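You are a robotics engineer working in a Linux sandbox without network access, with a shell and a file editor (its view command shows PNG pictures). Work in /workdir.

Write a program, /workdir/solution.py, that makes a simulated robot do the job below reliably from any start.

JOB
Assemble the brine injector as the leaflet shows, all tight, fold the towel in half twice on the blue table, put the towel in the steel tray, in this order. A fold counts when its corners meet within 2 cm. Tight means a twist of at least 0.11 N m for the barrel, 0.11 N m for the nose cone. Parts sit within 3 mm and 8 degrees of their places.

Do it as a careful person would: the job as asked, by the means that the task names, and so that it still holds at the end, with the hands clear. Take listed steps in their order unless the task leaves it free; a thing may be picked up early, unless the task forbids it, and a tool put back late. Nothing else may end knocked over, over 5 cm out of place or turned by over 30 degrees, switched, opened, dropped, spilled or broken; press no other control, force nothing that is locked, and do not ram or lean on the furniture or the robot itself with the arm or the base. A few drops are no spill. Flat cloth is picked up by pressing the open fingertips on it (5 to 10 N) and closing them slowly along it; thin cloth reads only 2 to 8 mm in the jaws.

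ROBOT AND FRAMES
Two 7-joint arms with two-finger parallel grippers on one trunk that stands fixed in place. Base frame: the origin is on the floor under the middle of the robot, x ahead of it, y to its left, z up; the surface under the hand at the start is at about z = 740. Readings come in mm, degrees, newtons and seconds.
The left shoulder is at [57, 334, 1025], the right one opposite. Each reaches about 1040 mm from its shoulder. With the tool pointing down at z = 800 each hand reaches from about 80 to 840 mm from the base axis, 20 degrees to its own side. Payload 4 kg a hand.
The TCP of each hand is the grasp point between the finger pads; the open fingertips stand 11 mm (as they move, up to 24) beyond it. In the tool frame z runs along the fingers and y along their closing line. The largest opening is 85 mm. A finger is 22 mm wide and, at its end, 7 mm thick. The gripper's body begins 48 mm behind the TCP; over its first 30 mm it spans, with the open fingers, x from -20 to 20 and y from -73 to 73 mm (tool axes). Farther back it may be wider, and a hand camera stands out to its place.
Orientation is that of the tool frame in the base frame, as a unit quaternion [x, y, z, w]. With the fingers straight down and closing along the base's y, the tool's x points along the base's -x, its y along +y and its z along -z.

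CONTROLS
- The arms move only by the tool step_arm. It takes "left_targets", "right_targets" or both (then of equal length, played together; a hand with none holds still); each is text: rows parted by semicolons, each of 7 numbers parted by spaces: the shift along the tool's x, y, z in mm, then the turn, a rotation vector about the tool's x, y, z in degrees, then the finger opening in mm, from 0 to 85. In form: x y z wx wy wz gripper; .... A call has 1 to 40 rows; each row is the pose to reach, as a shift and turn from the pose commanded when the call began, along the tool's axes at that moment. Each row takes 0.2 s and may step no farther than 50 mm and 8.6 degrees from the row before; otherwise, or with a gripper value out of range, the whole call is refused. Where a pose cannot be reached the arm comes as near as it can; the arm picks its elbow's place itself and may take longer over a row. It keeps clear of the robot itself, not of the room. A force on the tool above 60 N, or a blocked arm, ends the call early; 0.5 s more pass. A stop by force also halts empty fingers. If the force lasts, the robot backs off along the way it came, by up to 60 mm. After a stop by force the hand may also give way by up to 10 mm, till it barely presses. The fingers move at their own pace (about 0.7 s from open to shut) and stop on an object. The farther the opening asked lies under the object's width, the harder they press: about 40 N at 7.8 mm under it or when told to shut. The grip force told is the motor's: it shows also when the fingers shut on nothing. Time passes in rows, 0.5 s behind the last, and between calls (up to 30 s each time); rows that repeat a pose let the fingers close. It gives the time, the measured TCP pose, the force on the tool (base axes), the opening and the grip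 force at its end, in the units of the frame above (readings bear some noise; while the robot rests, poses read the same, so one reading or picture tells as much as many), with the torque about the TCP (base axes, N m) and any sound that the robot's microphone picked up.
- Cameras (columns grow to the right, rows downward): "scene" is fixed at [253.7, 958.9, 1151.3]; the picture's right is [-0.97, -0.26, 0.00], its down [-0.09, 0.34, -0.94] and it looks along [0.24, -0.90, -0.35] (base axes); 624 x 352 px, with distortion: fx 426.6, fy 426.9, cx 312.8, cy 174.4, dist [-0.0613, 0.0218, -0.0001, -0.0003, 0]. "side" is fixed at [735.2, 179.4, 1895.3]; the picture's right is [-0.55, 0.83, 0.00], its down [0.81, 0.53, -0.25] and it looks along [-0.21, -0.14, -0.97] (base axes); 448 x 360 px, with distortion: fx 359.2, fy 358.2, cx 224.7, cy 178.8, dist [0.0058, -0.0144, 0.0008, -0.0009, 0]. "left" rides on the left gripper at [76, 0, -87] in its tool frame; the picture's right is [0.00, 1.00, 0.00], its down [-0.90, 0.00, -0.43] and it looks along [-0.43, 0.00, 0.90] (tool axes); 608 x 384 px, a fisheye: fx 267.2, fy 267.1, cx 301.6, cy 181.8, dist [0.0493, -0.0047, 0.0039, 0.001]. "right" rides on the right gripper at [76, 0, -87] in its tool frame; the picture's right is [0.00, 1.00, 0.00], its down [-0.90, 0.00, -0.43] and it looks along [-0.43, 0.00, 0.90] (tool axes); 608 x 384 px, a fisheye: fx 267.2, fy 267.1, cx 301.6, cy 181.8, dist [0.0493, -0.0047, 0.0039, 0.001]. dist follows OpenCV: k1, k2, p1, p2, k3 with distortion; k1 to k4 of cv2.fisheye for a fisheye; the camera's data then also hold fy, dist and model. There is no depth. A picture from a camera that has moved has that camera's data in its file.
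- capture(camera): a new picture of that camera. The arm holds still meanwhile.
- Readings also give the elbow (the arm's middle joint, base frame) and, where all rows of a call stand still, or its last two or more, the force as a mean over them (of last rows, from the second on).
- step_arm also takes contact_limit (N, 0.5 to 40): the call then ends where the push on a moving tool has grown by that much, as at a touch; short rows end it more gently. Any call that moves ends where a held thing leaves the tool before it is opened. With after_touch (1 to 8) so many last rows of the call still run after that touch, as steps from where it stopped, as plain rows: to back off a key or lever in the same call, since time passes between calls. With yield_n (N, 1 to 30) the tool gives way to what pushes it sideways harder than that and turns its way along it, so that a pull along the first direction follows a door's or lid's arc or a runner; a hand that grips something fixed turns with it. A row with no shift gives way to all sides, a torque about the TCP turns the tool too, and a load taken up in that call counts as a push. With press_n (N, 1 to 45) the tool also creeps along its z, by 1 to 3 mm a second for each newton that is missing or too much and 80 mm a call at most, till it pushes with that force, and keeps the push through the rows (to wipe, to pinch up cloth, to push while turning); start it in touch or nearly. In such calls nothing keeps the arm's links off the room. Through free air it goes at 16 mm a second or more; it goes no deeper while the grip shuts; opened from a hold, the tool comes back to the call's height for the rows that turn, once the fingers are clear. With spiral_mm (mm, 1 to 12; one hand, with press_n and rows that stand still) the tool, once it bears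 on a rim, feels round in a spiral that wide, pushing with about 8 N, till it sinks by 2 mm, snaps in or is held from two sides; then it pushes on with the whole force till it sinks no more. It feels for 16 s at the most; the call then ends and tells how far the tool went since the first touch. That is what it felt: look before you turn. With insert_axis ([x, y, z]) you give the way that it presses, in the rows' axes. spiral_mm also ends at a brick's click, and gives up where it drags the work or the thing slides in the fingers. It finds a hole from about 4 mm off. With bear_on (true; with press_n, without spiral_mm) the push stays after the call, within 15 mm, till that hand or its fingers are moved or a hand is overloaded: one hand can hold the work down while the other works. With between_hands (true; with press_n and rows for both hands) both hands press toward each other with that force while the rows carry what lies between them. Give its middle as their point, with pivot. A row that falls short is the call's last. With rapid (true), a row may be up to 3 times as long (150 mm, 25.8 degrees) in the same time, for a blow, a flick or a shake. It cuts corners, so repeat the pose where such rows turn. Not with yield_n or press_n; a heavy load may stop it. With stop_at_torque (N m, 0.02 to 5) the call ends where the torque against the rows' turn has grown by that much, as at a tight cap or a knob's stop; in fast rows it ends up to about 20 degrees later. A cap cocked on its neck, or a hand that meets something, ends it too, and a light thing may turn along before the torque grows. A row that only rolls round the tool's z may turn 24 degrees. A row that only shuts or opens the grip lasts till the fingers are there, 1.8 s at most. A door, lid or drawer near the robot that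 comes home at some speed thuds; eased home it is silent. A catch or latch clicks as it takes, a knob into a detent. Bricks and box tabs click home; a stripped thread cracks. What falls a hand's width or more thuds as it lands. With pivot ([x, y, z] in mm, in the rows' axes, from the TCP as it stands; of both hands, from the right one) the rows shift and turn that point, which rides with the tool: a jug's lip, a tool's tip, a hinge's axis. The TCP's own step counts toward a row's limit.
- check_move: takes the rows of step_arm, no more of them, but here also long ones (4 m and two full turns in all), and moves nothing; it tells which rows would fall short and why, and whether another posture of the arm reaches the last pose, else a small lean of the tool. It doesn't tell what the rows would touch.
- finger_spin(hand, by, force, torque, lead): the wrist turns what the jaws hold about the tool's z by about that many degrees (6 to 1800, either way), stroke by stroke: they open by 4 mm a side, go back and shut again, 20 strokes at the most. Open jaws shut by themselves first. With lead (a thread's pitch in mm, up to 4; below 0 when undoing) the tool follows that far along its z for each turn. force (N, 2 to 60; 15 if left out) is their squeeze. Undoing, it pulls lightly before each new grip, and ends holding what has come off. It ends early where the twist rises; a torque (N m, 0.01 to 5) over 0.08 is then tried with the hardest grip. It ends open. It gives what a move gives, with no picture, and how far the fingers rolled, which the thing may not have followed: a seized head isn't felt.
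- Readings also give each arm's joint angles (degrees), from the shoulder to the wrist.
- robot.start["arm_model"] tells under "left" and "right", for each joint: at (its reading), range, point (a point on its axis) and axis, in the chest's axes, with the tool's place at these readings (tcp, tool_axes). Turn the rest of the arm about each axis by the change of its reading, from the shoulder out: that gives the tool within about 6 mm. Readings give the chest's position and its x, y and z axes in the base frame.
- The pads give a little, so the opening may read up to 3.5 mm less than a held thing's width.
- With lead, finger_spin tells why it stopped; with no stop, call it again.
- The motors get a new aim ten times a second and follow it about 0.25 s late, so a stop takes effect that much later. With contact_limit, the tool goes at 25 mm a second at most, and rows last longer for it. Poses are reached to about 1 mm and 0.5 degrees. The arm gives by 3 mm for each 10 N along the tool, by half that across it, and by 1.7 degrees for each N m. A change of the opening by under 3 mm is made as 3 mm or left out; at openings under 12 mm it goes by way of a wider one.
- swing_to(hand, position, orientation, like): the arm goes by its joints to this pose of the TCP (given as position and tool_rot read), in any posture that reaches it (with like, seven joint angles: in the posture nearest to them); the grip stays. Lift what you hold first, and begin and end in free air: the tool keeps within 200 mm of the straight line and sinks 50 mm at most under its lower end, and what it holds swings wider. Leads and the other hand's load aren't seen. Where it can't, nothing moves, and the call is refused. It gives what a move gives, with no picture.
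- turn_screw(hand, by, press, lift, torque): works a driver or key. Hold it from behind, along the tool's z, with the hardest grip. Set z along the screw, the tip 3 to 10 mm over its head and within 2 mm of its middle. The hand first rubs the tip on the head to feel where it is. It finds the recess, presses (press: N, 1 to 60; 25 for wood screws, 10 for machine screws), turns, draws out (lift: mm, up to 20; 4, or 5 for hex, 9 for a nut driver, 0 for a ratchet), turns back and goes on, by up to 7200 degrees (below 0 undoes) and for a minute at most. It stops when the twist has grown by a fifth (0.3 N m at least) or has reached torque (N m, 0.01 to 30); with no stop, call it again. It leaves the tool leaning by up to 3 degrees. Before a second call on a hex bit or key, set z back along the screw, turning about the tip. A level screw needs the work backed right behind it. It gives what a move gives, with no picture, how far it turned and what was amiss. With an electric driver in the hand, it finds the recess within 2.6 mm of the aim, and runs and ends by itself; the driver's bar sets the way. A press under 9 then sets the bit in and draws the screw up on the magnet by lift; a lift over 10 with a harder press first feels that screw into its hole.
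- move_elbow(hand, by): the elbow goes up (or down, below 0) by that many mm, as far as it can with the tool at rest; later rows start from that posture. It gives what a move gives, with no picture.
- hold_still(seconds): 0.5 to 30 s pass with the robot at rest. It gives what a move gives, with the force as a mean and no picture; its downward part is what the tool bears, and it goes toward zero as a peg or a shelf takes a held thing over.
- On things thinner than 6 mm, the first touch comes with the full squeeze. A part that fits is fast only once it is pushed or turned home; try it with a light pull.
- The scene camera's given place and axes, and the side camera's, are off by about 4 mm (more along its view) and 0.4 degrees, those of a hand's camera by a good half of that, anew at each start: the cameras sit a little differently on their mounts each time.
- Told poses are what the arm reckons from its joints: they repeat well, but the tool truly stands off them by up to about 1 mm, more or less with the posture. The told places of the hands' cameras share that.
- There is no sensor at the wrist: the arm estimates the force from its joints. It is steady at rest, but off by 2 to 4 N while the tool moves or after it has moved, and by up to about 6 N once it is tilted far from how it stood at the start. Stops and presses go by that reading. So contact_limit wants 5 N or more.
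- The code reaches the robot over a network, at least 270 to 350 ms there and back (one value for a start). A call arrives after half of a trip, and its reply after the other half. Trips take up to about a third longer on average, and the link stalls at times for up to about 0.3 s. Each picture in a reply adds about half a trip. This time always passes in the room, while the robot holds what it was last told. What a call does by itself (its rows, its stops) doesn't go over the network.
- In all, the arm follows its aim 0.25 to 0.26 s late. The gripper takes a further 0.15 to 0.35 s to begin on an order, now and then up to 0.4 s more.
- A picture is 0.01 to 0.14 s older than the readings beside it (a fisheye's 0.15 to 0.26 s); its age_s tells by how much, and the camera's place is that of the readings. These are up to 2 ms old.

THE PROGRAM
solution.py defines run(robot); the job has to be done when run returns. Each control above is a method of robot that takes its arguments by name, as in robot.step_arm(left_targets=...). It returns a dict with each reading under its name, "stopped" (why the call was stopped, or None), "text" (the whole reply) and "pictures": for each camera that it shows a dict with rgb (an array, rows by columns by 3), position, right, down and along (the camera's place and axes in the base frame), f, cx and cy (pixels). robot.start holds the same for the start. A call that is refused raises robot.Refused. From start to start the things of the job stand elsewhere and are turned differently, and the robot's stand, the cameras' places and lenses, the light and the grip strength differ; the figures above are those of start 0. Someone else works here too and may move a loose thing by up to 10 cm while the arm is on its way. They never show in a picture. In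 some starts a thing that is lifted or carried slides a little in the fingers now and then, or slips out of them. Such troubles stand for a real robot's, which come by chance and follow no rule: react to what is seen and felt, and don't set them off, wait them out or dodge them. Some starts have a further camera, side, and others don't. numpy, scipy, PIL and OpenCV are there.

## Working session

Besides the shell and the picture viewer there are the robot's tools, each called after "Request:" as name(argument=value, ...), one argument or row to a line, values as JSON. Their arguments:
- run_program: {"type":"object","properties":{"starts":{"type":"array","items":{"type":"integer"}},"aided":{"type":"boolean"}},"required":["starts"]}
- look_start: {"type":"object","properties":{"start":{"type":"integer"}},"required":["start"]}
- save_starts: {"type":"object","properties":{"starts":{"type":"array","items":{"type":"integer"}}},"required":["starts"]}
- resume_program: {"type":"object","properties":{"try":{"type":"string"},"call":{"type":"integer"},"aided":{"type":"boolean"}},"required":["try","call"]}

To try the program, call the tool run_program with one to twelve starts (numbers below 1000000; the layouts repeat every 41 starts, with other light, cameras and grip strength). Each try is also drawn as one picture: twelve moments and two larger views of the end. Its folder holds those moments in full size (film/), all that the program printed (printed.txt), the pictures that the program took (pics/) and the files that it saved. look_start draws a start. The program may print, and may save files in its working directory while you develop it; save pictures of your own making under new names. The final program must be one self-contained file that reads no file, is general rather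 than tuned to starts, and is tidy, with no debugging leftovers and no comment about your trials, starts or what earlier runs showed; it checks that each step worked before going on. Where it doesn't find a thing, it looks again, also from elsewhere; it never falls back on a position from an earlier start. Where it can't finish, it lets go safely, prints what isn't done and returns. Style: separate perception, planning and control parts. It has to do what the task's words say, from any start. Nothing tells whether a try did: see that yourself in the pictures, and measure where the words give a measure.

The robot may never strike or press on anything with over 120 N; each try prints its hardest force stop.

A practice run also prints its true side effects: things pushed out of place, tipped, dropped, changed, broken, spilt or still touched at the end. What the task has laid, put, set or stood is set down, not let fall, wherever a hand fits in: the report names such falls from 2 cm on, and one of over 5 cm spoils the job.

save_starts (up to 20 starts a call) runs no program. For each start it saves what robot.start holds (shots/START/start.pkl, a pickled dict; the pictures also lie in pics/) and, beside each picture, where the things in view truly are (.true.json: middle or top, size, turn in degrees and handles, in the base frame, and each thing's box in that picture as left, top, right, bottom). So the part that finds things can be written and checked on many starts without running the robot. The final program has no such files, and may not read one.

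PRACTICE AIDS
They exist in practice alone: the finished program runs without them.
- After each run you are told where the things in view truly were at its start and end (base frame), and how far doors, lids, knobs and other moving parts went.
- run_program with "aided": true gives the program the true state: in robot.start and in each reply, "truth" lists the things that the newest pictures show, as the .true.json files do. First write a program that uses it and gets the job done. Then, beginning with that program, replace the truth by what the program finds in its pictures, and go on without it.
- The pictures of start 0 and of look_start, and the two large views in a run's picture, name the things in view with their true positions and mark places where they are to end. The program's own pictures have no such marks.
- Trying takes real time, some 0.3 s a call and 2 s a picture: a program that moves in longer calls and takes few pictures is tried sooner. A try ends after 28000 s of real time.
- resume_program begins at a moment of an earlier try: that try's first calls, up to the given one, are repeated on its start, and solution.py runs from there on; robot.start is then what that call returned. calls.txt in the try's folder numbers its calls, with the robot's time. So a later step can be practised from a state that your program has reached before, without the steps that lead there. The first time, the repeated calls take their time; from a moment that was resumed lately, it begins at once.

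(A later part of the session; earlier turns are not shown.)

```bash
cd /workdir && cat src/g_towel.py src/h_plan3.py
```

```text
# ---------------------------------------------------------------------------
# Perception: the towel
# ---------------------------------------------------------------------------

TOWEL, STRIPES = vec(350, 290), np.array([9, 8])
CELL = TOWEL / STRIPES


def squares_of(crossings, red_at):
    """The squares of the check, as indices of four crossings anticlockwise."""
    links = {i: [] for i in range(len(crossings))}
    for i, j in spatial.cKDTree(crossings).query_pairs(49):
        if norm(crossings[i] - crossings[j]) > 24 and red_at(np.linspace(crossings[i], crossings[j], 9)[None]).min() > 0.45:
            links[i].append(j)
            links[j].append(i)
    squares = []
    for a, near in links.items():
        for b, d in itertools.permutations(near, 2):
            for c in set(links[b]) & set(links[d]) - {a}:
                p, q, r, s = crossings[[a, b, c, d]]
                if np.cross(q - p, s - p)[2] > 0.8 * norm(q - p) * norm(s - p) and norm(p + r - q - s) < 9:
                    squares.append((a, b, c, d))
    return squares


def patches_of(squares):
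    """Group squares that share sides. Each patch gives its crossings' indices, and its squares, by complex place."""
    beside, patches = {square[:2]: square for square in squares}, []
    while beside:
        a, b = next(iter(beside))
        nodes, cells, sides = {0j: a, 1 + 0j: b}, set(), [(0j, 1 + 0j)]
        for p, q in sides:
            square = beside.pop((nodes[p], nodes[q]), ())
            places = (p, q, q + 1j * (q - p), p + 1j * (q - p))
            if square and all(nodes[place] == i if place in nodes else i not in nodes.values() for place, i in zip(places, square)):
                nodes.update(zip(places, square))
                cells.add(sum(places) / 4)
                for k in range(4):
                    beside.pop((square[k - 1], square[k]), None)
                    sides.append((places[k], places[k - 1]))
        patches.append((nodes, cells))
    return sorted(patches, key=lambda patch: -len(patch[1]))


class Weave:
    """A patch of the towel that lies open. Places count stripes from the patch's first, along the towel's length and width."""

    def __init__(self, outline, crossings, nodes, cells):
        self.points = crossings[list(nodes.values())]
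        places, cells = (np.array([(z.real, z.imag) for z in group]) for group in (nodes, cells))
        self.places, self.cells = places - places.min(0), cells - places.min(0)
        pitches = [np.percentile([norm(crossings[nodes[z + step]] - crossings[i]) for z, i in nodes.items() if z + step in nodes], 65)
                   for step in (1, 1j)]
        if np.argmax(pitches + 99 * (self.places.max(0) >= STRIPES[1])):
            self.places, self.cells = self.places[:, ::-1], self.cells[:, ::-1]
        self.last = self.places.max(0)
        self.hems = np.array([[self.hem_share(outline, axis, end) for end in (0, 1)] for axis in (0, 1)])

    def frame(self, place):
        """Rows: the point at a place, and the steps from there to the next stripes."""
        offsets = self.places - place
        weights = np.exp(-0.5 * (offsets ** 2).sum(1, keepdims=True) / 0.8) + 1e-3
        return np.linalg.lstsq(weights * np.pad(offsets, ((0, 0), (1, 0)), constant_values=1), weights * self.points, rcond=None)[0]

    def hem_share(self, outline, axis, end):
        """Along how much of its whole length the first or last stripe has the cloth's edge half a square beyond it."""
        frames = np.array([self.frame(place) for place in self.places[self.places[:, axis] == end * self.last[axis]]])
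        probes = frames[:, None, 0] + (2 * end - 1) * vec(0.28, 0.72, 1.0)[:, None] * frames[:, None, 1 + axis]
        cloth = outline.value("cloth", probes) > 0.5
        return (cloth[:, 0] & ~cloth[:, 1:].any(1) & outline.in_view(probes)[:, 1]).sum() / STRIPES[1 - axis]

    def strips(self, axis):
        """Each row of squares that runs along an axis, as its place across and its first and last stripe."""
        rows = [self.cells[self.cells[:, 1 - axis] == across, axis] for across in np.arange(0.5, self.last[1 - axis])]
        return [(across + 0.5, row.min() - 0.5, row.max() + 0.5) for across, row in enumerate(rows)]


class Outline:
    """The towel in one view, laid on the table's plane: its edge, run through anticlockwise, and its open patches."""

    STEP = 1.5

    def __init__(self, view, things, centre, reach=330.0):
        self.view, self.level = view, TABLE_Z + 2
        self.points, self.weaves, self.area = np.zeros((0, 3)), [], 0.0
        grid = np.stack(np.meshgrid(*[np.arange(-reach, reach, self.STEP)] * 2, [0], indexing="ij"), -1)[:, :, 0]
        grid += vec(*centre[:2], self.level)
        others = [body for name, body in things.items() if name not in ("table", "table top", "towel", "tray")]
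        self.open = np.float32(view.without(*others).open_to_view & ~view.silhouette(others, 1))
        self.top = things["table top"]
        stripes, white = self.value("stripe", grid), self.value("white", grid)
        before_tray = sample(np.float32(view.silhouette([things["tray"]], 5)), view.project(grid)) > 0
        cloth = np.where(before_tray, cv2.morphologyEx(stripes, cv2.MORPH_CLOSE, disc(18)),
                         cv2.GaussianBlur(self.value("cloth", grid), (0, 0), 1.0)) > 0.5
        cloth = cv2.morphologyEx(np.uint8(cloth & self.in_view(grid)), cv2.MORPH_OPEN, disc(2))
        count, labels = cv2.connectedComponents(cloth)
        striped = ndimage.sum(np.minimum(*(cv2.blur(layer, (17, 17)) for layer in (stripes, white))), labels, range(count))
        if count < 2 or striped[1:].max() < 150:
            return
        towel = labels == 1 + striped[1:].argmax()
        contour = max(cv2.findContours(np.uint8(towel), cv2.RETR_EXTERNAL, cv2.CHAIN_APPROX_NONE)[0], key=len)
        self.area = cv2.contourArea(contour) * self.STEP ** 2
        self.trace(grid[contour[:, 0, 1], contour[:, 0, 0]])
        blurred = cv2.GaussianBlur(stripes, (0, 0), 3.2)
        crossings = grid[ndimage.binary_dilation(towel, disc(3)) & (blurred == ndimage.maximum_filter(blurred, 11)) & (blurred > 0.45)]
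        patches = patches_of(squares_of(crossings, functools.partial(self.value, "stripe")))
        self.weaves = [Weave(self, crossings, *patch) for patch in patches[:3]]

    def value(self, colour, points):
        return sample(self.view.likeness(colour), self.view.project(points))

    def in_view(self, points):
        return (sample(self.open, self.view.project(points)) > 0.9) & (self.top.distance(points) < 4)

    def trace(self, ring):
        """Lay evenly spaced points on the edge of the cloth."""
        ring = ring[::-1] if np.cross(ring, np.roll(ring, -1, 0))[:, 2].sum() < 0 else ring
        for settle in (True, False):
            ring = ndimage.gaussian_filter1d(ring, 1.5, axis=0, mode="wrap")
            run = np.append(0, np.cumsum(np.linalg.norm(np.roll(ring, -1, 0) - ring, axis=1)))
            ring = np.stack([np.interp(np.arange(0, run[-1], self.STEP), run, np.append(k, k[0])) for k in ring.T], 1)
            self.normals = np.cross(units(ndimage.gaussian_filter1d(ring, 3, axis=0, order=1, mode="wrap")), Z)
            if settle:
                inside = self.value("cloth", ring[:, None] + self.normals[:, None] * np.linspace(-3.5, 3.5, 15)[:, None])
                ring = ring + self.normals * (7.5 * inside.mean(1) - 3.75)[:, None]
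        self.points = ring
        self.free = self.in_view(ring[:, None] + 7 * self.normals[:, None])[:, 0]

    def rectangle(self):
        """The rectangle that fits best: its pose (x along it), its length and width, and the outline's share on it."""
        yaw = np.angle(((self.normals[:, 0] + 1j * self.normals[:, 1]) ** 4).sum(), deg=True) / 4
        ways = np.array([heading(yaw + 90 * i) for i in range(4)])
        reaches = np.array([np.median(self.points[np.argsort(self.normals @ way)[-len(self.points) // 7:]] @ way) for way in ways])
        sizes, middle = reaches[:2] + reaches[2:], (reaches[:2] - reaches[2:]) / 2 @ ways[:2]
        share = (np.abs((self.points @ ways.T - reaches).max(1)) < 10).mean()
        return on_table(*middle[:2], yaw + 90 * sizes.argmax()), sizes.max(), sizes.min(), share

    def shows_fold(self, spine, depth):
        """Whether this is the outline of a towel that is neatly folded to these sizes."""
        _, length, width, share = self.rectangle()
        return np.abs(np.sort((spine, depth - 10)) - (width, length)).max() < 20 and share > 0.75

    def lies_in(self, tray):
        return (np.abs(tray.pose.inverse() @ self.points) < TRAY.vertices.max(0) + 3).all(1).mean() > 0.97

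    def body(self, height):
        (x, y), sizes, yaw = cv2.minAreaRect(np.float32(self.points[:, :2]))
        return Body(Shape(Box(vec(*sizes, 0) / -2, vec(*sizes, 2 * height) / 2)), on_table(x, y, yaw))

    def likeness_near(self, point, view):
        """How well a later view agrees with this one round a point (1 at best), or None where it shows too little."""
        spots = vec(*point[:2], self.level) + lattice(*[np.arange(-51, 52, 3.0)] * 2, [0])[None]
        seen = self.in_view(spots) & (sample(np.float32(view.open_to_view), view.project(spots)) > 0.9)
        if seen.sum() < 150:
            return None

        def pattern(view, spots):
            layers = np.array([sample(view.likeness(colour), view.project(spots))[seen] for colour in ("stripe", "cloth")])
            return unit((layers - layers.mean(1, keepdims=True)).ravel())

        before = pattern(self.view, spots)
        return max(before @ pattern(view, spots + shift) for shift in lattice(*[(-6, -3, 0, 3, 6)] * 2, [0]))


# ---------------------------------------------------------------------------
# Planning: how to handle the towel
# ---------------------------------------------------------------------------

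INSET, ASIDE = 28.0, 22.0  # of a nip from the cloth's edges, along and across the closing line
HAIRPIN = 20.0  # of cloth that goes up between the fingers
LAST_LEAN, LAST_HEIGHT, UNFLIPPED = 0.0, 10.0, 8.0


@dataclasses.dataclass
class Nip:
    """Where the fingertips hold the cloth. They close along the outward direction; the hand leans that way."""

    point: np.ndarray
    outward: np.ndarray
    lean: float = 0.0

    def tool(self, side, pitch):
        R = turn(np.cross(Z, self.outward), self.lean) @ down(bearing(self.outward) + 90 * side, pitch)
        return Pose(self.point - fingertip(0) * R[:, 2] + 11 * abs(math.sin(math.radians(pitch))) * Z, R)


def abreast(middle, outward, span, lean=0.0, count=2):
    """Nips side by side, from the right to the left of the outward direction."""
    return [Nip(middle + k * span * np.cross(Z, outward), outward, lean) for k in ((-0.5, 0.5) if count == 2 else (0,))]


@dataclasses.dataclass
class Handling:
    """The stages, each a list of nips, through which the cloth is taken."""

    stages: list
    cost: float
    folded: tuple = ()  # if it makes a fold: the length of the spine, and the depth from there to the open edge


@dataclasses.dataclass
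class Course:
    """One hand's share in handling the cloth: a pose above the first nip, one for each stage, and one drawn back."""

    arm: Arm
    poses: list
    way: list  # the same in shorter steps, each with its joint angles and the room that the arm takes up
    joints: np.ndarray
    cost: float
    bulk: np.ndarray


def courses_for(planner, arm, nips, opening, counts):
    """The ways in which one arm can pinch the cloth at the first of these nips and take it through the others."""
    courses, rise = [], level_under(nips[0].point, planner.things) - TABLE_Z
    nips = [dataclasses.replace(nips[0], point=nips[0].point + (rise + 6 * (rise > 0)) * Z), *nips[1:]]
    for side, pitch in itertools.product((1, -1), (0, 14, -14, 26)):
        poses = [nip.tool(side, pitch) for nip in nips]
        poses = [poses[0].shifted(70 * Z), *poses, poses[-1] @ Pose(-55 * Z)]
        way = [poses[0], *through(poses, counts)]
        joints, strain = planner.posture(arm, way)
        if joints is None:
            continue
        balls = [placed_at(hand_balls(width), part) for width, part in ((opening, way[:counts[0] + 1]), (20, way[counts[0]:]))]
        room = min(gaps(b, planner.obstacles("table", "towel"), 25).min() for b in balls)
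        if room > 5:
            cost = strain + abs(pitch) / 14 + 4 * shortfall(room, 25) + np.abs(joints[0] - arm.joints).max() / 150
            courses.append(Course(arm, poses, way, joints, cost, arm.bulk(way, joints, 20)))
    return courses


def plan_handling(planner, options, opening):
    """The cheapest of these handlings that the arms can do, and its courses, one for each nip."""
    best, least, patience = (None, None), np.inf, 10
    for option in sorted(options, key=lambda option: option.cost):
        patience -= least < np.inf
        if option.cost >= least - 2 or not patience:
            break
        hands = list(zip(*option.stages))
        counts = [2, *paces([[nip.tool(1, 0) for nip in nips] for nips in hands], 60, 20), 1]
        for arms in itertools.permutations(planner.arms, len(hands)):
            for courses in itertools.product(*(courses_for(planner, *pair, opening, counts) for pair in zip(arms, hands))):
                total = option.cost + sum(course.cost for course in courses)
                if total < least and len(courses) == 2:
                    room = apart(courses[0].bulk, courses[1].bulk).min()
                    total += 4 * shortfall(room, 45) if room > 12 else np.inf
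                if total < least:
                    best, least = (option, courses), total
    return best


class Floor:
    """How unwelcome the towel is at each spot of the table's front part."""

    STEP = 6.0

    def __init__(self, things):
        self.table, self.stand = things["table top"].pose, things["stand"].pose.p
        self.spots = np.stack(np.meshgrid(*(np.arange(*ends, self.STEP) for ends in ((-540, 300), (-600, 500))), [0], indexing="ij"), -1)[:, :, 0]
        self.brink, self.crowd = 2 * shortfall(np.maximum(self.spots[..., 0] + 365, 0), 45), 0.0
        for name, weight, margin in (("stand", 6, 45), ("leaflet", 1.5, 30), ("tray", 1, 20), ("board", 1, 20)):
            corners = self.table.inverse() @ (things[name].pose @ things[name].shape.vertices) - self.spots[0, 0]
            free = cv2.fillConvexPoly(np.ones(self.brink.shape, np.uint8), cv2.convexHull(np.int32(corners[:, 1::-1] / self.STEP)), 0)
            self.crowd += weight * shortfall(self.STEP * np.float64(cv2.distanceTransform(free, cv2.DIST_L2, 5)), margin)
        self.home = np.zeros(3)
        self.place = functools.cache(self.place)
        self.home = self.place(0, 300, 360, 0, 0)[0]

    def place(self, yaw, length, width, slip, pull=1.0):
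        """The middle of the best place for a rectangle that is drawn this way, the last of it along the table, and its cost."""
        offsets = lattice(*[np.arange(-60, 61) * self.STEP] * 2, [0]) @ self.table.R.T
        along, across = offsets @ heading(yaw), np.abs(offsets @ heading(yaw + 90)) < width / 2
        lying, swept = across & (np.abs(along) < length / 2), across & (np.abs(along + slip / 2) < (length + slip) / 2)
        cost = sum(cv2.filter2D(layer, -1, np.float64(weights.reshape(121, 121)), borderType=cv2.BORDER_REPLICATE)
                   for layer, weights in ((self.crowd, swept), (self.brink, 0.9 * lying + 0.1 * swept))) * self.STEP ** 2 / 2500
        spots = self.table @ self.spots
        cost += pull * (np.linalg.norm(spots - self.home, axis=-1) / 100) ** 2
        cost += (np.maximum(spots[..., 0] + offsets[swept, 0].max() - 680, 0) / 50) ** 2
        cost += (np.maximum(220 - spots[..., 0] - offsets[swept, 0].min(), 0) / 30) ** 2
        cost[(self.spots[..., 0] > -80) | (np.abs(self.spots[..., 1]) > 200)] = np.inf
        best = np.unravel_index(cost.argmin(), cost.shape)
        return spots[best], float(cost[best])


def hang_and_draw(nips, span, drop, way, end, slip, lean=0.0, clearance=35.0):
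    """The stages of lifting the cloth by these nips till it hangs free (by drop), then drawing it out this way to the end."""
    outward = nips[0].outward if len(nips) == 1 else unit(np.cross(nips[1].point - nips[0].point, Z))
    middle, top = np.mean([nip.point for nip in nips], axis=0), end - (drop + slip) * way + drop * Z
    early = min(max(drop - 190, 0) / 220, 0.5)
    hanging = middle + early * (top - middle) * [1, 1, 0] + ((1 - early / 4) * drop + clearance) * Z
    stages = [(hanging, turn(Z, early * wrap(bearing(way) - bearing(outward))) @ outward, 0), (top + clearance * Z, way, lean),
              (top + 12 * Z, way, lean), (end + LAST_HEIGHT * Z, way, LAST_LEAN)]
    return [nips, [Nip(nip.point + 40 * Z, nip.outward) for nip in nips],
            *(abreast(point, direction, span, leaning, len(nips)) for point, direction, leaning in stages)]


def layings(floor, nips, span, drop, width, cost=0.0, folded=()):
    """Options for laying the cloth out anew on the table, with the outward side of the nips ahead."""
    options, length = [], 20 * round(drop / 20) + 40
    for way, share in itertools.product(map(heading, range(0, 360, 30)), (0.3, 0.15)):
        middle, crowding = floor.place(bearing(way), length, width, share * length)
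        for lean in (0, 30, 55)[:1 + (drop > 200) + (drop > 300)]:
            stages = hang_and_draw(nips, span, drop, way, middle + way * (drop / 2 - 8), share * length, lean, 20 if drop > 380 else 35)
            track = np.array([[nip.point for nip in stage] for stage in stages])
            track = np.linspace(track[:-1], track[1:], 5)
            swing = angle_between(sum(nip.outward for nip in nips), way)
            nearness = shortfall(np.linalg.norm((track - floor.stand)[..., :2], axis=-1).min() - 60, 80)
            askew = abs(way[0] * way[1]) * (8 if len(nips) > 1 and drop > 200 else 2)
            options.append(Handling(stages, cost + crowding + askew + (swing + lean) / 60 + 10 * nearness + 0.45 / share - 1.5, folded))
    return options


def turned_round(nips):
    return [Nip(nip.point, -nip.outward) for nip in nips[::-1]]


def nips_on(weave, axis, across, ends):
    """Nips at the two ends of a line along an axis of the weave; their outward side is that of the higher places."""
    frames = [weave.frame(np.roll((along, across), axis)) for along in ends]
    nips = [Nip(vec(*frame[0, :2], TABLE_Z), unit(frame[2 - axis])) for frame in frames]
    return nips if np.cross(nips[1].point - nips[0].point, Z) @ nips[0].outward > 0 else nips[::-1]


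def stretchings(floor, outline):
    """Options for lifting the towel by a long line of its weave, a hem at best. It is turned over as it is laid."""
    lines = []
    for weave, axis, end in itertools.product(outline.weaves, (0, 1), (0, 1)):
        size = TOWEL if len(weave.cells) > 20 else np.roll(vec(*TOWEL[::-1]), axis)
        for across, first, last in weave.strips(axis):
            inside, missing = abs(across - end * weave.last[1 - axis]), STRIPES[axis] - 1 - (last - first)
            hem = min(weave.hems[1 - axis, end] * STRIPES[axis] / (last - first), 1) if inside < 1 else 0
            nips = nips_on(weave, axis, across + (end - 0.5) / 2, (first + 0.08, last - 0.08))
            drop = math.hypot(size[1 - axis] - (inside + 0.25) * CELL.min() - HAIRPIN, ASIDE + missing * CELL[axis])
            if last - first > 2 and inside <= weave.last[1 - axis] / 2:
                lines.append((15 + 1.6 * missing + 7 * (1 - hem) + inside / 2, nips if end else turned_round(nips),
                              0.99 * (last - first - 0.16) * size[axis] / STRIPES[axis], min(drop, 400), TOWEL[axis] + 20))
    return [option for cost, nips, *rest in sorted(lines, key=lambda line: line[0])[:5]
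            for option in layings(floor, turned_round(nips), *rest, cost) + layings(floor, nips, *rest, cost + UNFLIPPED)]


def shakings_out(floor, outline):
    """Options for lifting the towel by one point near its edge, which opens a heap."""
    middle, options = outline.points.mean(0), []
    for way in map(heading, range(0, 360, 45)):
        tip = outline.points[((outline.points - middle) @ way * outline.free).argmax()]
        nip = Nip(vec(*tip[:2], TABLE_Z) - 40 * unit(tip - middle), unit(middle - tip))
        options += layings(floor, [nip], 0, 405, 250, 42 - norm(tip - middle) / 25)
    return options


def halvings(floor, nips, spine, depth, cost):
    """Options for folding the cloth along the line through two nips, by lifting it there and laying it down doubled."""
    return [option for pair in (nips, turned_round(nips))
            for option in layings(floor, pair, 0.995 * (spine - 2 * ASIDE), depth - HAIRPIN, spine + 20, cost, (spine, depth))]


def first_folds(floor, outline):
    """The middle line is found by counting stripes. One may be tucked away, if it is plain at which edge."""
    options = []
    for weave, axis in itertools.product(outline.weaves[:1], (0, 1)):
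        hidden, hems = STRIPES - 1 - weave.last, weave.hems[1 - axis]
        across = (STRIPES[1 - axis] - 1) / 2 - hidden[1 - axis] * hems.argmax()
        ends = ASIDE / CELL[axis] - 0.5, weave.last[axis] + 0.5 - ASIDE / CELL[axis]
        seen = all(np.abs(weave.cells - np.roll((along, across), axis)).max(1).min() < 0.6 for along in ends)
        if seen and hidden[axis] == 0 and 0 <= hidden[1 - axis] <= (np.ptp(hems) > 0.35):
            cost = 0.6 * (np.prod(STRIPES - 1) - len(weave.cells)) + 10 * (2 - weave.hems[axis].sum()) - 2 * axis
            options += halvings(floor, nips_on(weave, axis, across, ends), TOWEL[axis], TOWEL[1 - axis] / 2, cost)
    return options


def edge_nips(outline, direction, span=0.0):
    """Nips at that edge of the folded towel which faces this way, and how far the cloth would hang from them."""
    pose, *sizes, _ = outline.rectangle()
    outward, size = max(((sign * pose.R[:, i], size) for i, size in enumerate(sizes) for sign in (1, -1)),
                        key=lambda side: side[0] @ direction)
    return abreast(pose.p + (size / 2 - INSET) * outward, outward, span, 0, 1 + (span > 0)), size - INSET - 15


def second_folds(floor, outline, spine):
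    """Options for the second fold; the last resort is to lay the towel elsewhere by the spine of its first."""
    pose, length, width, _ = outline.rectangle()
    nips, drop = edge_nips(outline, spine, length - 2 * ASIDE)
    return (halvings(floor, abreast(pose.p, pose.R[:, 0], width - 2 * ASIDE), width, length / 2, 0)
            + layings(floor, nips, length - 2 * ASIDE, drop, length + 20, 25))


def stowings(tray, outline, spine):
    """Options for drawing the folded towel into the tray by the spine of its last fold."""
    nips, drop = edge_nips(outline, spine)
    ways = [(sign * tray.pose.R[:, i], reach, 3.0 * i) for i, reach in enumerate((58, 52)) for sign in (1, -1)]
    return [Handling(hang_and_draw(nips, 0, drop, way, tray.pose.p + reach * way + 5 * Z, 30, 0, 55),
                     cost + angle_between(nips[0].outward, way) / 60) for way, reach, cost in ways]
```

```bash
cd /workdir && cat src/i_control.py src/k_assembly.py
```

```text
# ---------------------------------------------------------------------------
# Control: moves and pictures
# ---------------------------------------------------------------------------

class Trouble(Exception):
    """A step did not go as planned; it may be tried again."""


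class Blocked(Trouble):
    """A move was not begun, for want of a way."""


class Failure(Exception):
    """The job can't go on."""


class Rig:
    """The robot, with its two arms and what is known of the things round it."""

    def __init__(self, robot):
        self.robot, self.reply = robot, robot.start
        self.left, self.right = self.arms = Arm(robot.start, "left"), Arm(robot.start, "right")
        self.things = {"table": TABLE}
        self.planner = Planner(self.arms, self.things)
        self.table_colours, self.clicks = {}, 0
        self.chance = np.random.default_rng(0)

    def call(self, control, **arguments):
        """Use one of the robot's controls. Returns why it was stopped, or None."""
        try:
            self.reply = getattr(self.robot, control)(**arguments)
        except self.robot.Refused as refusal:
            raise Blocked(f"{control} was refused: {refusal}") from None
        self.clicks += "click" in self.reply["text"]
        for arm in self.arms:
            arm.read(self.reply)
        for arm in self.arms:
            if arm.load and (arm.width < 2 or "left the tool" in str(self.reply["stopped"])):
                arm.load = None
                raise Trouble(f"the {arm.name} hand lost what it held")
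        return self.reply["stopped"]

    def view(self, arm, picture):
        view = View(picture, self.table_colours.get(arm.name))
        self.table_colours.setdefault(arm.name, view.table_colour)
        view.pose = view.pose @ arm.mount
        view.hiding = [Body(hand_shape(a.width), a.pose) for a in self.arms]
        return view

    def look(self, arm):
        return self.view(arm, self.robot.capture(camera=arm.name)["pictures"][arm.name])

    @contextlib.contextmanager
    def avoiding(self, body):
        """Keep the arms out of a room whose contents are not known yet."""
        self.things["unknown"] = body
        try:
            yield
        finally:
            del self.things["unknown"]

    @staticmethod
    def rows(arm, track):
        steps = [(arm.pose.inverse() @ pose, opening) for pose, opening in track]
        return "; ".join(" ".join(f"{value:.2f}" for value in (*step.p, *rotvec(step.R), opening)) for step, opening in steps)

    def play(self, tracks, **options):
        """Run rows of (pose, opening), given for each arm that moves. Returns why they were stopped, or None."""
        for first in range(0, len(next(iter(tracks.values()))), 40):
            targets = {}
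            for arm, track in tracks.items():
                targets[arm.name + "_targets"] = self.rows(arm, track[first:first + 40])
                arm.opening = track[first:first + 40][-1][1]
            stopped = self.call("step_arm", **targets, **options)
            if stopped:
                return stopped
        return None

    def in_reach(self, tracks):
        targets = {arm.name + "_targets": self.rows(arm, track[::-math.ceil(len(track) / 40)][::-1]) for arm, track in tracks.items()}
        try:
            text = self.robot.check_move(**targets)["text"]
        except self.robot.Refused:
            return False
        return "every row is in reach" in text and "fall short" not in text

    def glide(self, ways, openings):
        """Run each arm through its rows of (pose, joints), if they are in reach; tells whether it was done."""
        tracks = {arm: [(pose, openings.get(arm, arm.opening) if i > len(way) - 4 else arm.opening)
                        for i, (pose, _) in enumerate(way + way[-1:])] for arm, way in ways.items()}
        if not self.in_reach(tracks):
            return False
        stopped = self.play(tracks)
        if stopped:
            raise Trouble(f"an arm was stopped on its way: {stopped}")
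        return all(max(arm.pose.gap(way[-1][0])) < 5 for arm, way in ways.items())

    def follow(self, paths, step=35.0, rest=1, **options):
        """Move each arm on straight lines through the poses of its path, all in the same time."""
        paths = {arm: [arm.pose, *path] for arm, path in paths.items()}
        counts = paces(paths.values(), step, 7.5)
        return self.play({arm: [(pose, arm.opening) for pose in through(path, counts) + path[-1:] * rest]
                          for arm, path in paths.items()}, **options)

    def line(self, arm, *path, **options):
        return self.follow({arm: path}, **options)

    def feel(self, arm, goal, step=1.5, limit=6.0):
        """Move slowly towards the goal; tells whether something was touched on the way."""
        return bool(self.line(arm, goal, step=step, rest=0, contact_limit=limit))

    def creep(self, arm, goal, slow=8.0):
        """The same over a longer way, only the last of it slowly."""
        return self.feel(arm, goal.shifted(slow * unit(arm.pose.p - goal.p)), 5, 8) or self.feel(arm, goal)

    def set_opening(self, arm, opening, pace=85.0):
        count = max(1, math.ceil(abs(opening - arm.width) / pace))
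        self.play({arm: [(arm.pose, value) for value in np.linspace(min(arm.width, 85), opening, count + 1)[1:]]})

    def travel(self, arm, goal, opening):
        """Go through free air to a (pose, joints), round whatever is known to stand in the way; tells whether it was done."""
        for detour in (0, 0, 1, 2.5):
            stops, before = self.planner.route(arm, *goal, detour), arm.pose
            if stops is None:
                return False
            rows = self.planner.rows_for(arm, stops)
            if rows and self.glide({arm: rows}, {arm: opening}):
                return True
            if arm.pose is before and self.swing(arm, stops):
                if abs(opening - arm.opening) > 2:
                    self.set_opening(arm, opening)
                return True
        return False

    def swing(self, arm, stops):
        """Go by the joints through these stops; tells whether the robot took them all."""
        for pose, joints in stops:
            try:
                if max(arm.pose.gap(pose)) > 0.3 and self.call(
                        "swing_to", hand=arm.name, position=pose.p.tolist(), like=joints.tolist(),
                        orientation=Rotation.from_matrix(pose.R).as_quat().tolist()):
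                    raise Trouble(f"the {arm.name} arm was stopped on its way: {self.reply['stopped']}")
            except Blocked:
                return False
        return True

    def travel_both(self, goals, openings):
        """Take both arms to their (pose, joints), at once or in an order that leaves each a way; tells whether it was done."""
        rows = self.planner.rows_for_both(goals)
        if rows and self.glide(rows, openings):
            return True

        def leeway(arm):
            return apart(arm.bulk(*zip(goals[arm]), 85), self.other(arm).claimed()[None])[0]

        for first, second in itertools.permutations(sorted(self.arms, key=leeway, reverse=True)):
            with first.imagined(*goals[first]):
                possible = self.planner.route(second, *goals[second])
            if possible and all(self.travel(arm, goals[arm], openings.get(arm, arm.opening)) for arm in (first, second)):
                return True
        return False

    def other(self, arm):
        return self.right if arm is self.left else self.left

    def choices(self, arm, poses, costs=0.0):
        """The cheapest few of these poses as (pose, joints), wherever the other arm is now."""
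        return Planner([arm], self.things).choices(arm, poses, costs)

    def lead(self, arm, goals, opening, places, ahead=(), stay=False):
        """Take an arm to the first of these (pose, joints) that it gets to, and the other to one of its places.

        The places, poses with their costs, keep clear of the stops ahead too. With stay it moves only if it has to."""
        other = self.other(arm)
        for goal in goals:
            with arm.imagined(*goal, ahead):
                free = stay and apart(arm.claimed()[None], other.claimed()[None])[0] > 25
            if free and self.travel(arm, goal, opening):
                return
            with arm.imagined(*goal, ahead):
                spots = self.planner.choices(other, *places, 25)
            if any(self.travel_both({arm: goal, other: spot}, {arm: opening}) for spot in spots):
                return
        raise Blocked(f"the {arm.name} arm has no way to where it is needed")

    def aside(self, arm, spot):
        """Places for an idle arm, out of the way to a spot and out of its picture."""
        side, yaw = arm.kinematics.outward, bearing(-arm.pose.R[:, 0] + arm.pose.R[:, 2])
        places = lattice((-90, -170, -260), (350, 420, 500), (1060, 1110), range(-90, 91, 30))
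        x, y = np.clip(spot[0], 420, 560), side * np.clip(side * spot[1], -330, 200)
        poses = [Pose(vec(x + dx, y + side * dy, z), down(yaw + dyaw)) for dx, dy, z, dyaw in places]
        return poses, np.abs(places - places[3]).sum(1) / 150

    def let_go(self):
        """Lower whatever is still held till it bears on something, open the fingers and raise them."""
        for arm in self.arms:
            with contextlib.suppress(Trouble):
                if arm.opening == 0 and arm.width > 0.9:
                    self.feel(arm, arm.pose.shifted((TABLE_Z + 25 - arm.pose.p[2]) * Z), 4)
                    arm.load = None
                    self.set_opening(arm, min(arm.width + 12, 85), 4)
                if arm.pose.p[2] < TABLE_Z + 280:
                    drawn_back = arm.pose @ Pose(-45 * Z)
                    self.line(arm, drawn_back, drawn_back.shifted(60 * Z), step=5, contact_limit=10)


# ---------------------------------------------------------------------------
# Control: the injector
# ---------------------------------------------------------------------------

class Assembly:
    """Builds the injector part by part. The left hand works; the right one lends its camera."""

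    HOVER = 9.0  # over its mouth, where a held part is looked at
    TORQUE, LEAD = 0.2, 1.5

    def __init__(self, rig, scout):
        self.rig, self.scout, self.things = rig, scout, rig.things
        self.hand, self.helper = rig.arms
        self.loose = list(PARTS)

    def run(self):
        for part in PARTS:
            if level_under(self.things[part.name].middle, self.things) > TABLE_Z + 11:
                self.persist(part, "aside")
        for part in PARTS:
            self.persist(part, "seat")
            self.loose.remove(part)

    def persist(self, part, aim):
        """Move things till this part has been put on its seat, or aside."""
        for _ in range(10):
            try:
                step = self.approach(part, aim == "seat")
                self.carry_out(step)
                if (step.part, step.kind) == (part, aim):
                    return
            except Trouble as trouble:
                if any(arm.load for arm in self.rig.arms):
                    raise
                print(f"At the {part.name}: {trouble}")
        raise Failure(f"the {part.name} could not be fitted")

    def reach(self, arm, stop, opening, ahead):
        """Go to a (pose, joints); the helper gives way where it has to, its camera still turned to the stand."""
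        poses, costs = self.rig.aside(self.rig.other(arm), stop[0].p)
        if arm is self.hand:
            places = lattice((-60, -120), (-300, -380, -460), (210, 280), (-75, -90, -105, -120))
            poses = [Pose(self.things["stand"].pose.p + place[:3], down(place[3], -65)) for place in places] + poses
            costs = np.append(np.abs(places - places[1]).sum(1) / 150, costs + 5)
        self.rig.lead(arm, [stop], opening, (poses, costs), ahead, stay=True)

    def next_step(self, part, final):
        for missing in self.loose:
            if missing.name not in self.things:
                self.scout.hunt(missing, self.hand.pose.p)
        for arm in self.rig.arms:
            step = plan_step(self.rig.planner, arm, part, self.loose, final and arm is self.hand)
            if step:
                return step
        first = self.scout.close_look(self.hand, part, self.hand.pose)
        self.scout.confirm(part, [first, self.scout.close_look(self.hand, part, self.hand.pose)])
        raise Trouble(f"no hand can get at the {part.name}")

    def approach(self, part, final):
        """Plan the next step, and bring the hand in front of what it is to move, as just seen."""
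        near_views = {}
        for _ in range(6):
            step = self.next_step(part, final)
            if step.part not in near_views:
                near_views[step.part] = self.scout.close_look(step.arm, step.part, step.pick.back)
            self.reach(step.arm, step.pick.stops[1], step.pick.opening, step.pick.stops)
            if not self.scout.confirm(step.part, [near_views[step.part], self.rig.look(step.arm)]):
                del near_views[step.part]
                continue
            planned, step.pick.part = step.pick.part, matched(step.part, step.pick.part, self.things[step.part.name].pose)
            middles = [pose @ step.part.shape.middle for pose in (planned, step.pick.part)]
            if norm(middles[1] - middles[0]) < 3.5 and planned.gap(step.pick.part)[1] < 7:
                return step
        raise Trouble(f"the {part.name} does not stay in its place")

    def carry_out(self, step):
        if step.kind == "push":
            return self.push_along(step)
        self.take(step)
        try:
            return self.fit(step.part, step.place) if step.kind == "seat" else self.set_down(step, step.place)
        except Trouble:
            if step.arm.load:
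                rest = self.access_now(step.arm, step.pick.hold, rest_station(self.rig.planner, step.arm, step.part))
                self.set_down(step, rest or step.pick)
            raise

    def push_along(self, step):
        rig, arm, shift = self.rig, step.arm, step.place.part.p - step.pick.part.p
        if rig.creep(arm, step.pick.tool) and norm(arm.pose.p - step.pick.tool.p) > 3:
            rig.line(arm, step.pick.back, step=10)
            raise Trouble(f"the fingers did not get behind the {step.part.name}")
        rig.feel(arm, arm.pose.shifted(shift + 4 * unit(shift)), 2.5, 12)
        self.things[step.part.name] = step.part.at(step.place.part)
        clear = arm.pose.shifted(-3 * unit(shift))
        rig.line(arm, clear, clear.shifted(step.place.lift * Z), step=10)

    def take(self, step):
        rig, arm, pick = self.rig, step.arm, step.pick
        if norm(arm.pose.p - pick.back.p) > 2:
            rig.line(arm, pick.back, rest=0)
        if not rig.creep(arm, pick.tool) or norm(arm.pose.p - pick.tool.p) < 3:
            rig.set_opening(arm, 0)
            if -4 < arm.width - pick.hold.width < 3:
                del self.things[step.part.name]
                arm.load = step.part.at(pick.hold.tool.inverse())
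                rig.line(arm, arm.pose.shifted(pick.lift * Z), step=8, rest=0)
                return
        self.release(arm, pick)
        raise Trouble(f"the hand got no hold of the {step.part.name}")

    def release(self, arm, access):
        arm.load = None
        self.rig.set_opening(arm, access.opening, 4)
        self.rig.line(arm, arm.pose @ Pose(-access.hold.backoff * Z), step=10)

    def set_down(self, step, place):
        self.reach(step.arm, place.stops[2], 0, place.stops)
        self.rig.creep(step.arm, place.tool.shifted(-5 * Z), 12)
        self.things[step.part.name] = step.part.at(place.part)
        self.release(step.arm, place)

    @staticmethod
    def access_now(arm, hold, station):
        """The access to a station with the hold that the hand truly has, or None."""
        accesses, _ = plan_transfer([dataclasses.replace(hold, tool=arm.load.pose.inverse())], [station])
        return accesses and accesses[0]

    def watch_places(self, part, place, variety):
        """Poses from which the helper sees a part enter, square to the working hand's view."""
        held = place.part.shifted((part.depth + self.HOVER) * Z)
        tool = held @ place.hold.tool
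        places = lattice((235, 275, 320), range(-150, -29, 15), (-85, -72, -60))
        poses = [viewpoint(held.p, distance, down(*angles), 15) for distance, *angles in places]
        points = np.concatenate([held @ part.shape.samples(15)[::3], held.p + 4 * Lathe.CIRCLE[::6]])
        screens = [Body(hand_shape(place.hold.width), tool), self.things["stand"], self.things["leaflet"]]
        own = unit((tool @ CAMERA.p - held.p) * [1, 1, 0])
        costs = [6 * unseen(points, pose, screens) + 1.5 * (unit((pose.p - held.p) * [1, 1, 0]) @ own) ** 2 for pose in poses]
        return poses, costs + places @ vec(1 / 50, 0, 1 / 30) + variety * self.rig.chance.random(len(poses))

    def stand_views(self, part, hiding=()):
        return StandViews([self.rig.look(arm) for arm in self.rig.arms], self.things, part.bearer, hiding)

    def fit(self, part, place):
        """Put the held part on its seat and make it fast."""
        rig, hand = self.rig, self.hand
        for attempt in range(4):
            rig.lead(hand, place.stops[2:], 0, self.watch_places(part, place, attempt), place.stops)
            mouth, clicks = self.line_up(part, place), rig.clicks
            if mouth is None:
                place = self.access_now(hand, place.hold, seat_station(rig.planner, hand, part))
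                if place is None:
                    raise Trouble(f"the {part.name} has slid too far in the fingers")
            elif self.insert(part, mouth):
                break
        else:
            raise Trouble(f"the {part.name} does not go on")
        if part.joint == "push":
            self.press_home(part, clicks)
        self.release(hand, place)
        seat = mouth.shifted((part.seat - part.entry) * Z)
        if part.joint == "screw":
            self.screw(part, seat)
        self.check(part, seat)

    def bring(self, pose, step, limit=6.0):
        """Move the held part to a pose; tells whether something was touched on the way."""
        return self.rig.feel(self.hand, pose @ self.hand.load.pose.inverse(), step, limit)

    def line_up(self, part, place):
        """Bring the held part close over what takes it. Returns the pose in which it enters, or None if it has slid."""
        hand, mouth = self.hand, place.part.shifted(part.depth * Z)
        for _ in range(3):
            if self.bring(mouth.shifted(self.HOVER * Z), 5, 8):
                self.rig.line(hand, hand.pose.shifted(self.HOVER * Z))
            seen = self.stand_views(part)
            held, support = seen.held(part, hand.pose @ hand.load.pose, hand.pose)
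            if support < 0.3:
                raise Trouble(f"the {part.name} is not to be seen in the fingers")
            hand.load, mouth = part.at(hand.pose.inverse() @ held.pose), Pose(seen.mouth(part), mouth.R)
            if max(place.hold.tool.gap(hand.load.pose.inverse())) > 5:
                return None
            if norm((mouth.p - held.pose.p)[:2]) < 2.5 and mouth.gap(held.pose)[1] < 2.5:
                break
        return mouth

    def insert(self, part, mouth):
        """Lower the held part through its mouth on to its seat; tells whether it got there. If not, it is lifted out."""
        rig, hand, leeway = self.rig, self.hand, 12 if part.slide else 4.5

        def height():
            return (hand.pose @ hand.load.pose).p[2] - mouth.p[2]

        for level, step in ((5.5, 1.5), (2.5, 1.5), (-5, 1), (8 - part.depth, 4), (-part.depth - 6 * (not part.slide), 1.2)):
            if level > height() - 1 or not self.bring(mouth.shifted(level * Z), step, 5.5 + step / 2):
                continue
            caught = height()
            if caught > leeway - part.depth:
                rig.play({hand: [(hand.pose, 0)] * 2}, press_n=8, spiral_mm=3.5, insert_axis=(-hand.pose.R[2]).tolist())
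                mouth = Pose(vec(*(hand.pose @ hand.load.pose).p[:2], mouth.p[2]), mouth.R)
            if height() < leeway - part.depth:
                return True
            if height() > caught - 2:
                break
        if part.slide and height() < leeway - part.depth:
            return True
        rig.line(hand, hand.pose.shifted((self.HOVER - height()) * Z), step=5)
        return False

    def press_home(self, part, clicks):
        """Press the held part ever harder till it clicks."""
        for force in (18, 28, 38):
            if self.rig.clicks > clicks:
                return
            self.rig.feel(self.hand, self.hand.pose.shifted(-(3 + force / 3) * Z), 1.2, force)
        if self.rig.clicks == clicks:
            print(f"The {part.name} was pressed with {force} N, but no click was heard")

    def screw(self, part, seat):
        """Take a part that sits on its thread from above, and turn it till it is tight."""
        rig, hand = self.rig, self.hand
        self.things[part.name] = part.at(seat.shifted(2 * Z))
        access, turned = plan_spin(rig.planner, hand, part, self.things[part.name].pose), 0.0
        if access is None:
            raise Failure(f"the hand can't get over the {part.name}")
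        rolls = [(access.tool @ Pose(np.zeros(3), turn(Z, roll)), access.joints[0]) for roll in range(0, 360, 45)]
        rig.lead(hand, access.stops[1:2], access.opening, self.watch_places(part, access, 0), rolls, stay=True)
        rig.creep(hand, access.tool)
        for _ in range(6):
            rolled, stopped = self.spin(720, self.TORQUE)
            turned += rolled
            if stopped and turned < 300:
                self.spin(-turned - 120, 0.5)
                turned = 0.0
            elif stopped and rolled < 20:
                break
        rig.line(hand, hand.pose.shifted(access.hold.backoff * Z).turned(from_rotvec(access.lean)), step=10)
        if not stopped or not turned:
            raise Trouble(f"the {part.name} does not come tight")
        del self.things[part.name]

    def spin(self, angle, torque):
        """Turn what lies between the fingers. Returns by how much, and whether the twist rose to this torque."""
        stopped = self.rig.call("finger_spin", hand=self.hand.name, by=angle, force=15, torque=torque, lead=math.copysign(self.LEAD, angle))
        self.hand.opening = min(self.hand.width, 85)
        return float(re.search(r"fingers rolled: -?([\d.]+)", self.rig.reply["text"])[1]), "twist" in str(stopped)

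    def check(self, part, seat):
        """See where the part has come to rest. One that has clicked or come tight needs no further proof."""
        body, support = self.stand_views(part, [part.at(seat)]).seated(part, seat)
        if support > 0.3 or part.joint != "loose":
            self.things[part.name] = part.at(body.pose if support > 0.3 else seat)
        if part.joint == "loose" and (support <= 0.3 or body.pose.p[2] > seat.p[2] + 3):
            raise Trouble(f"the {part.name} is not on its seat")
```

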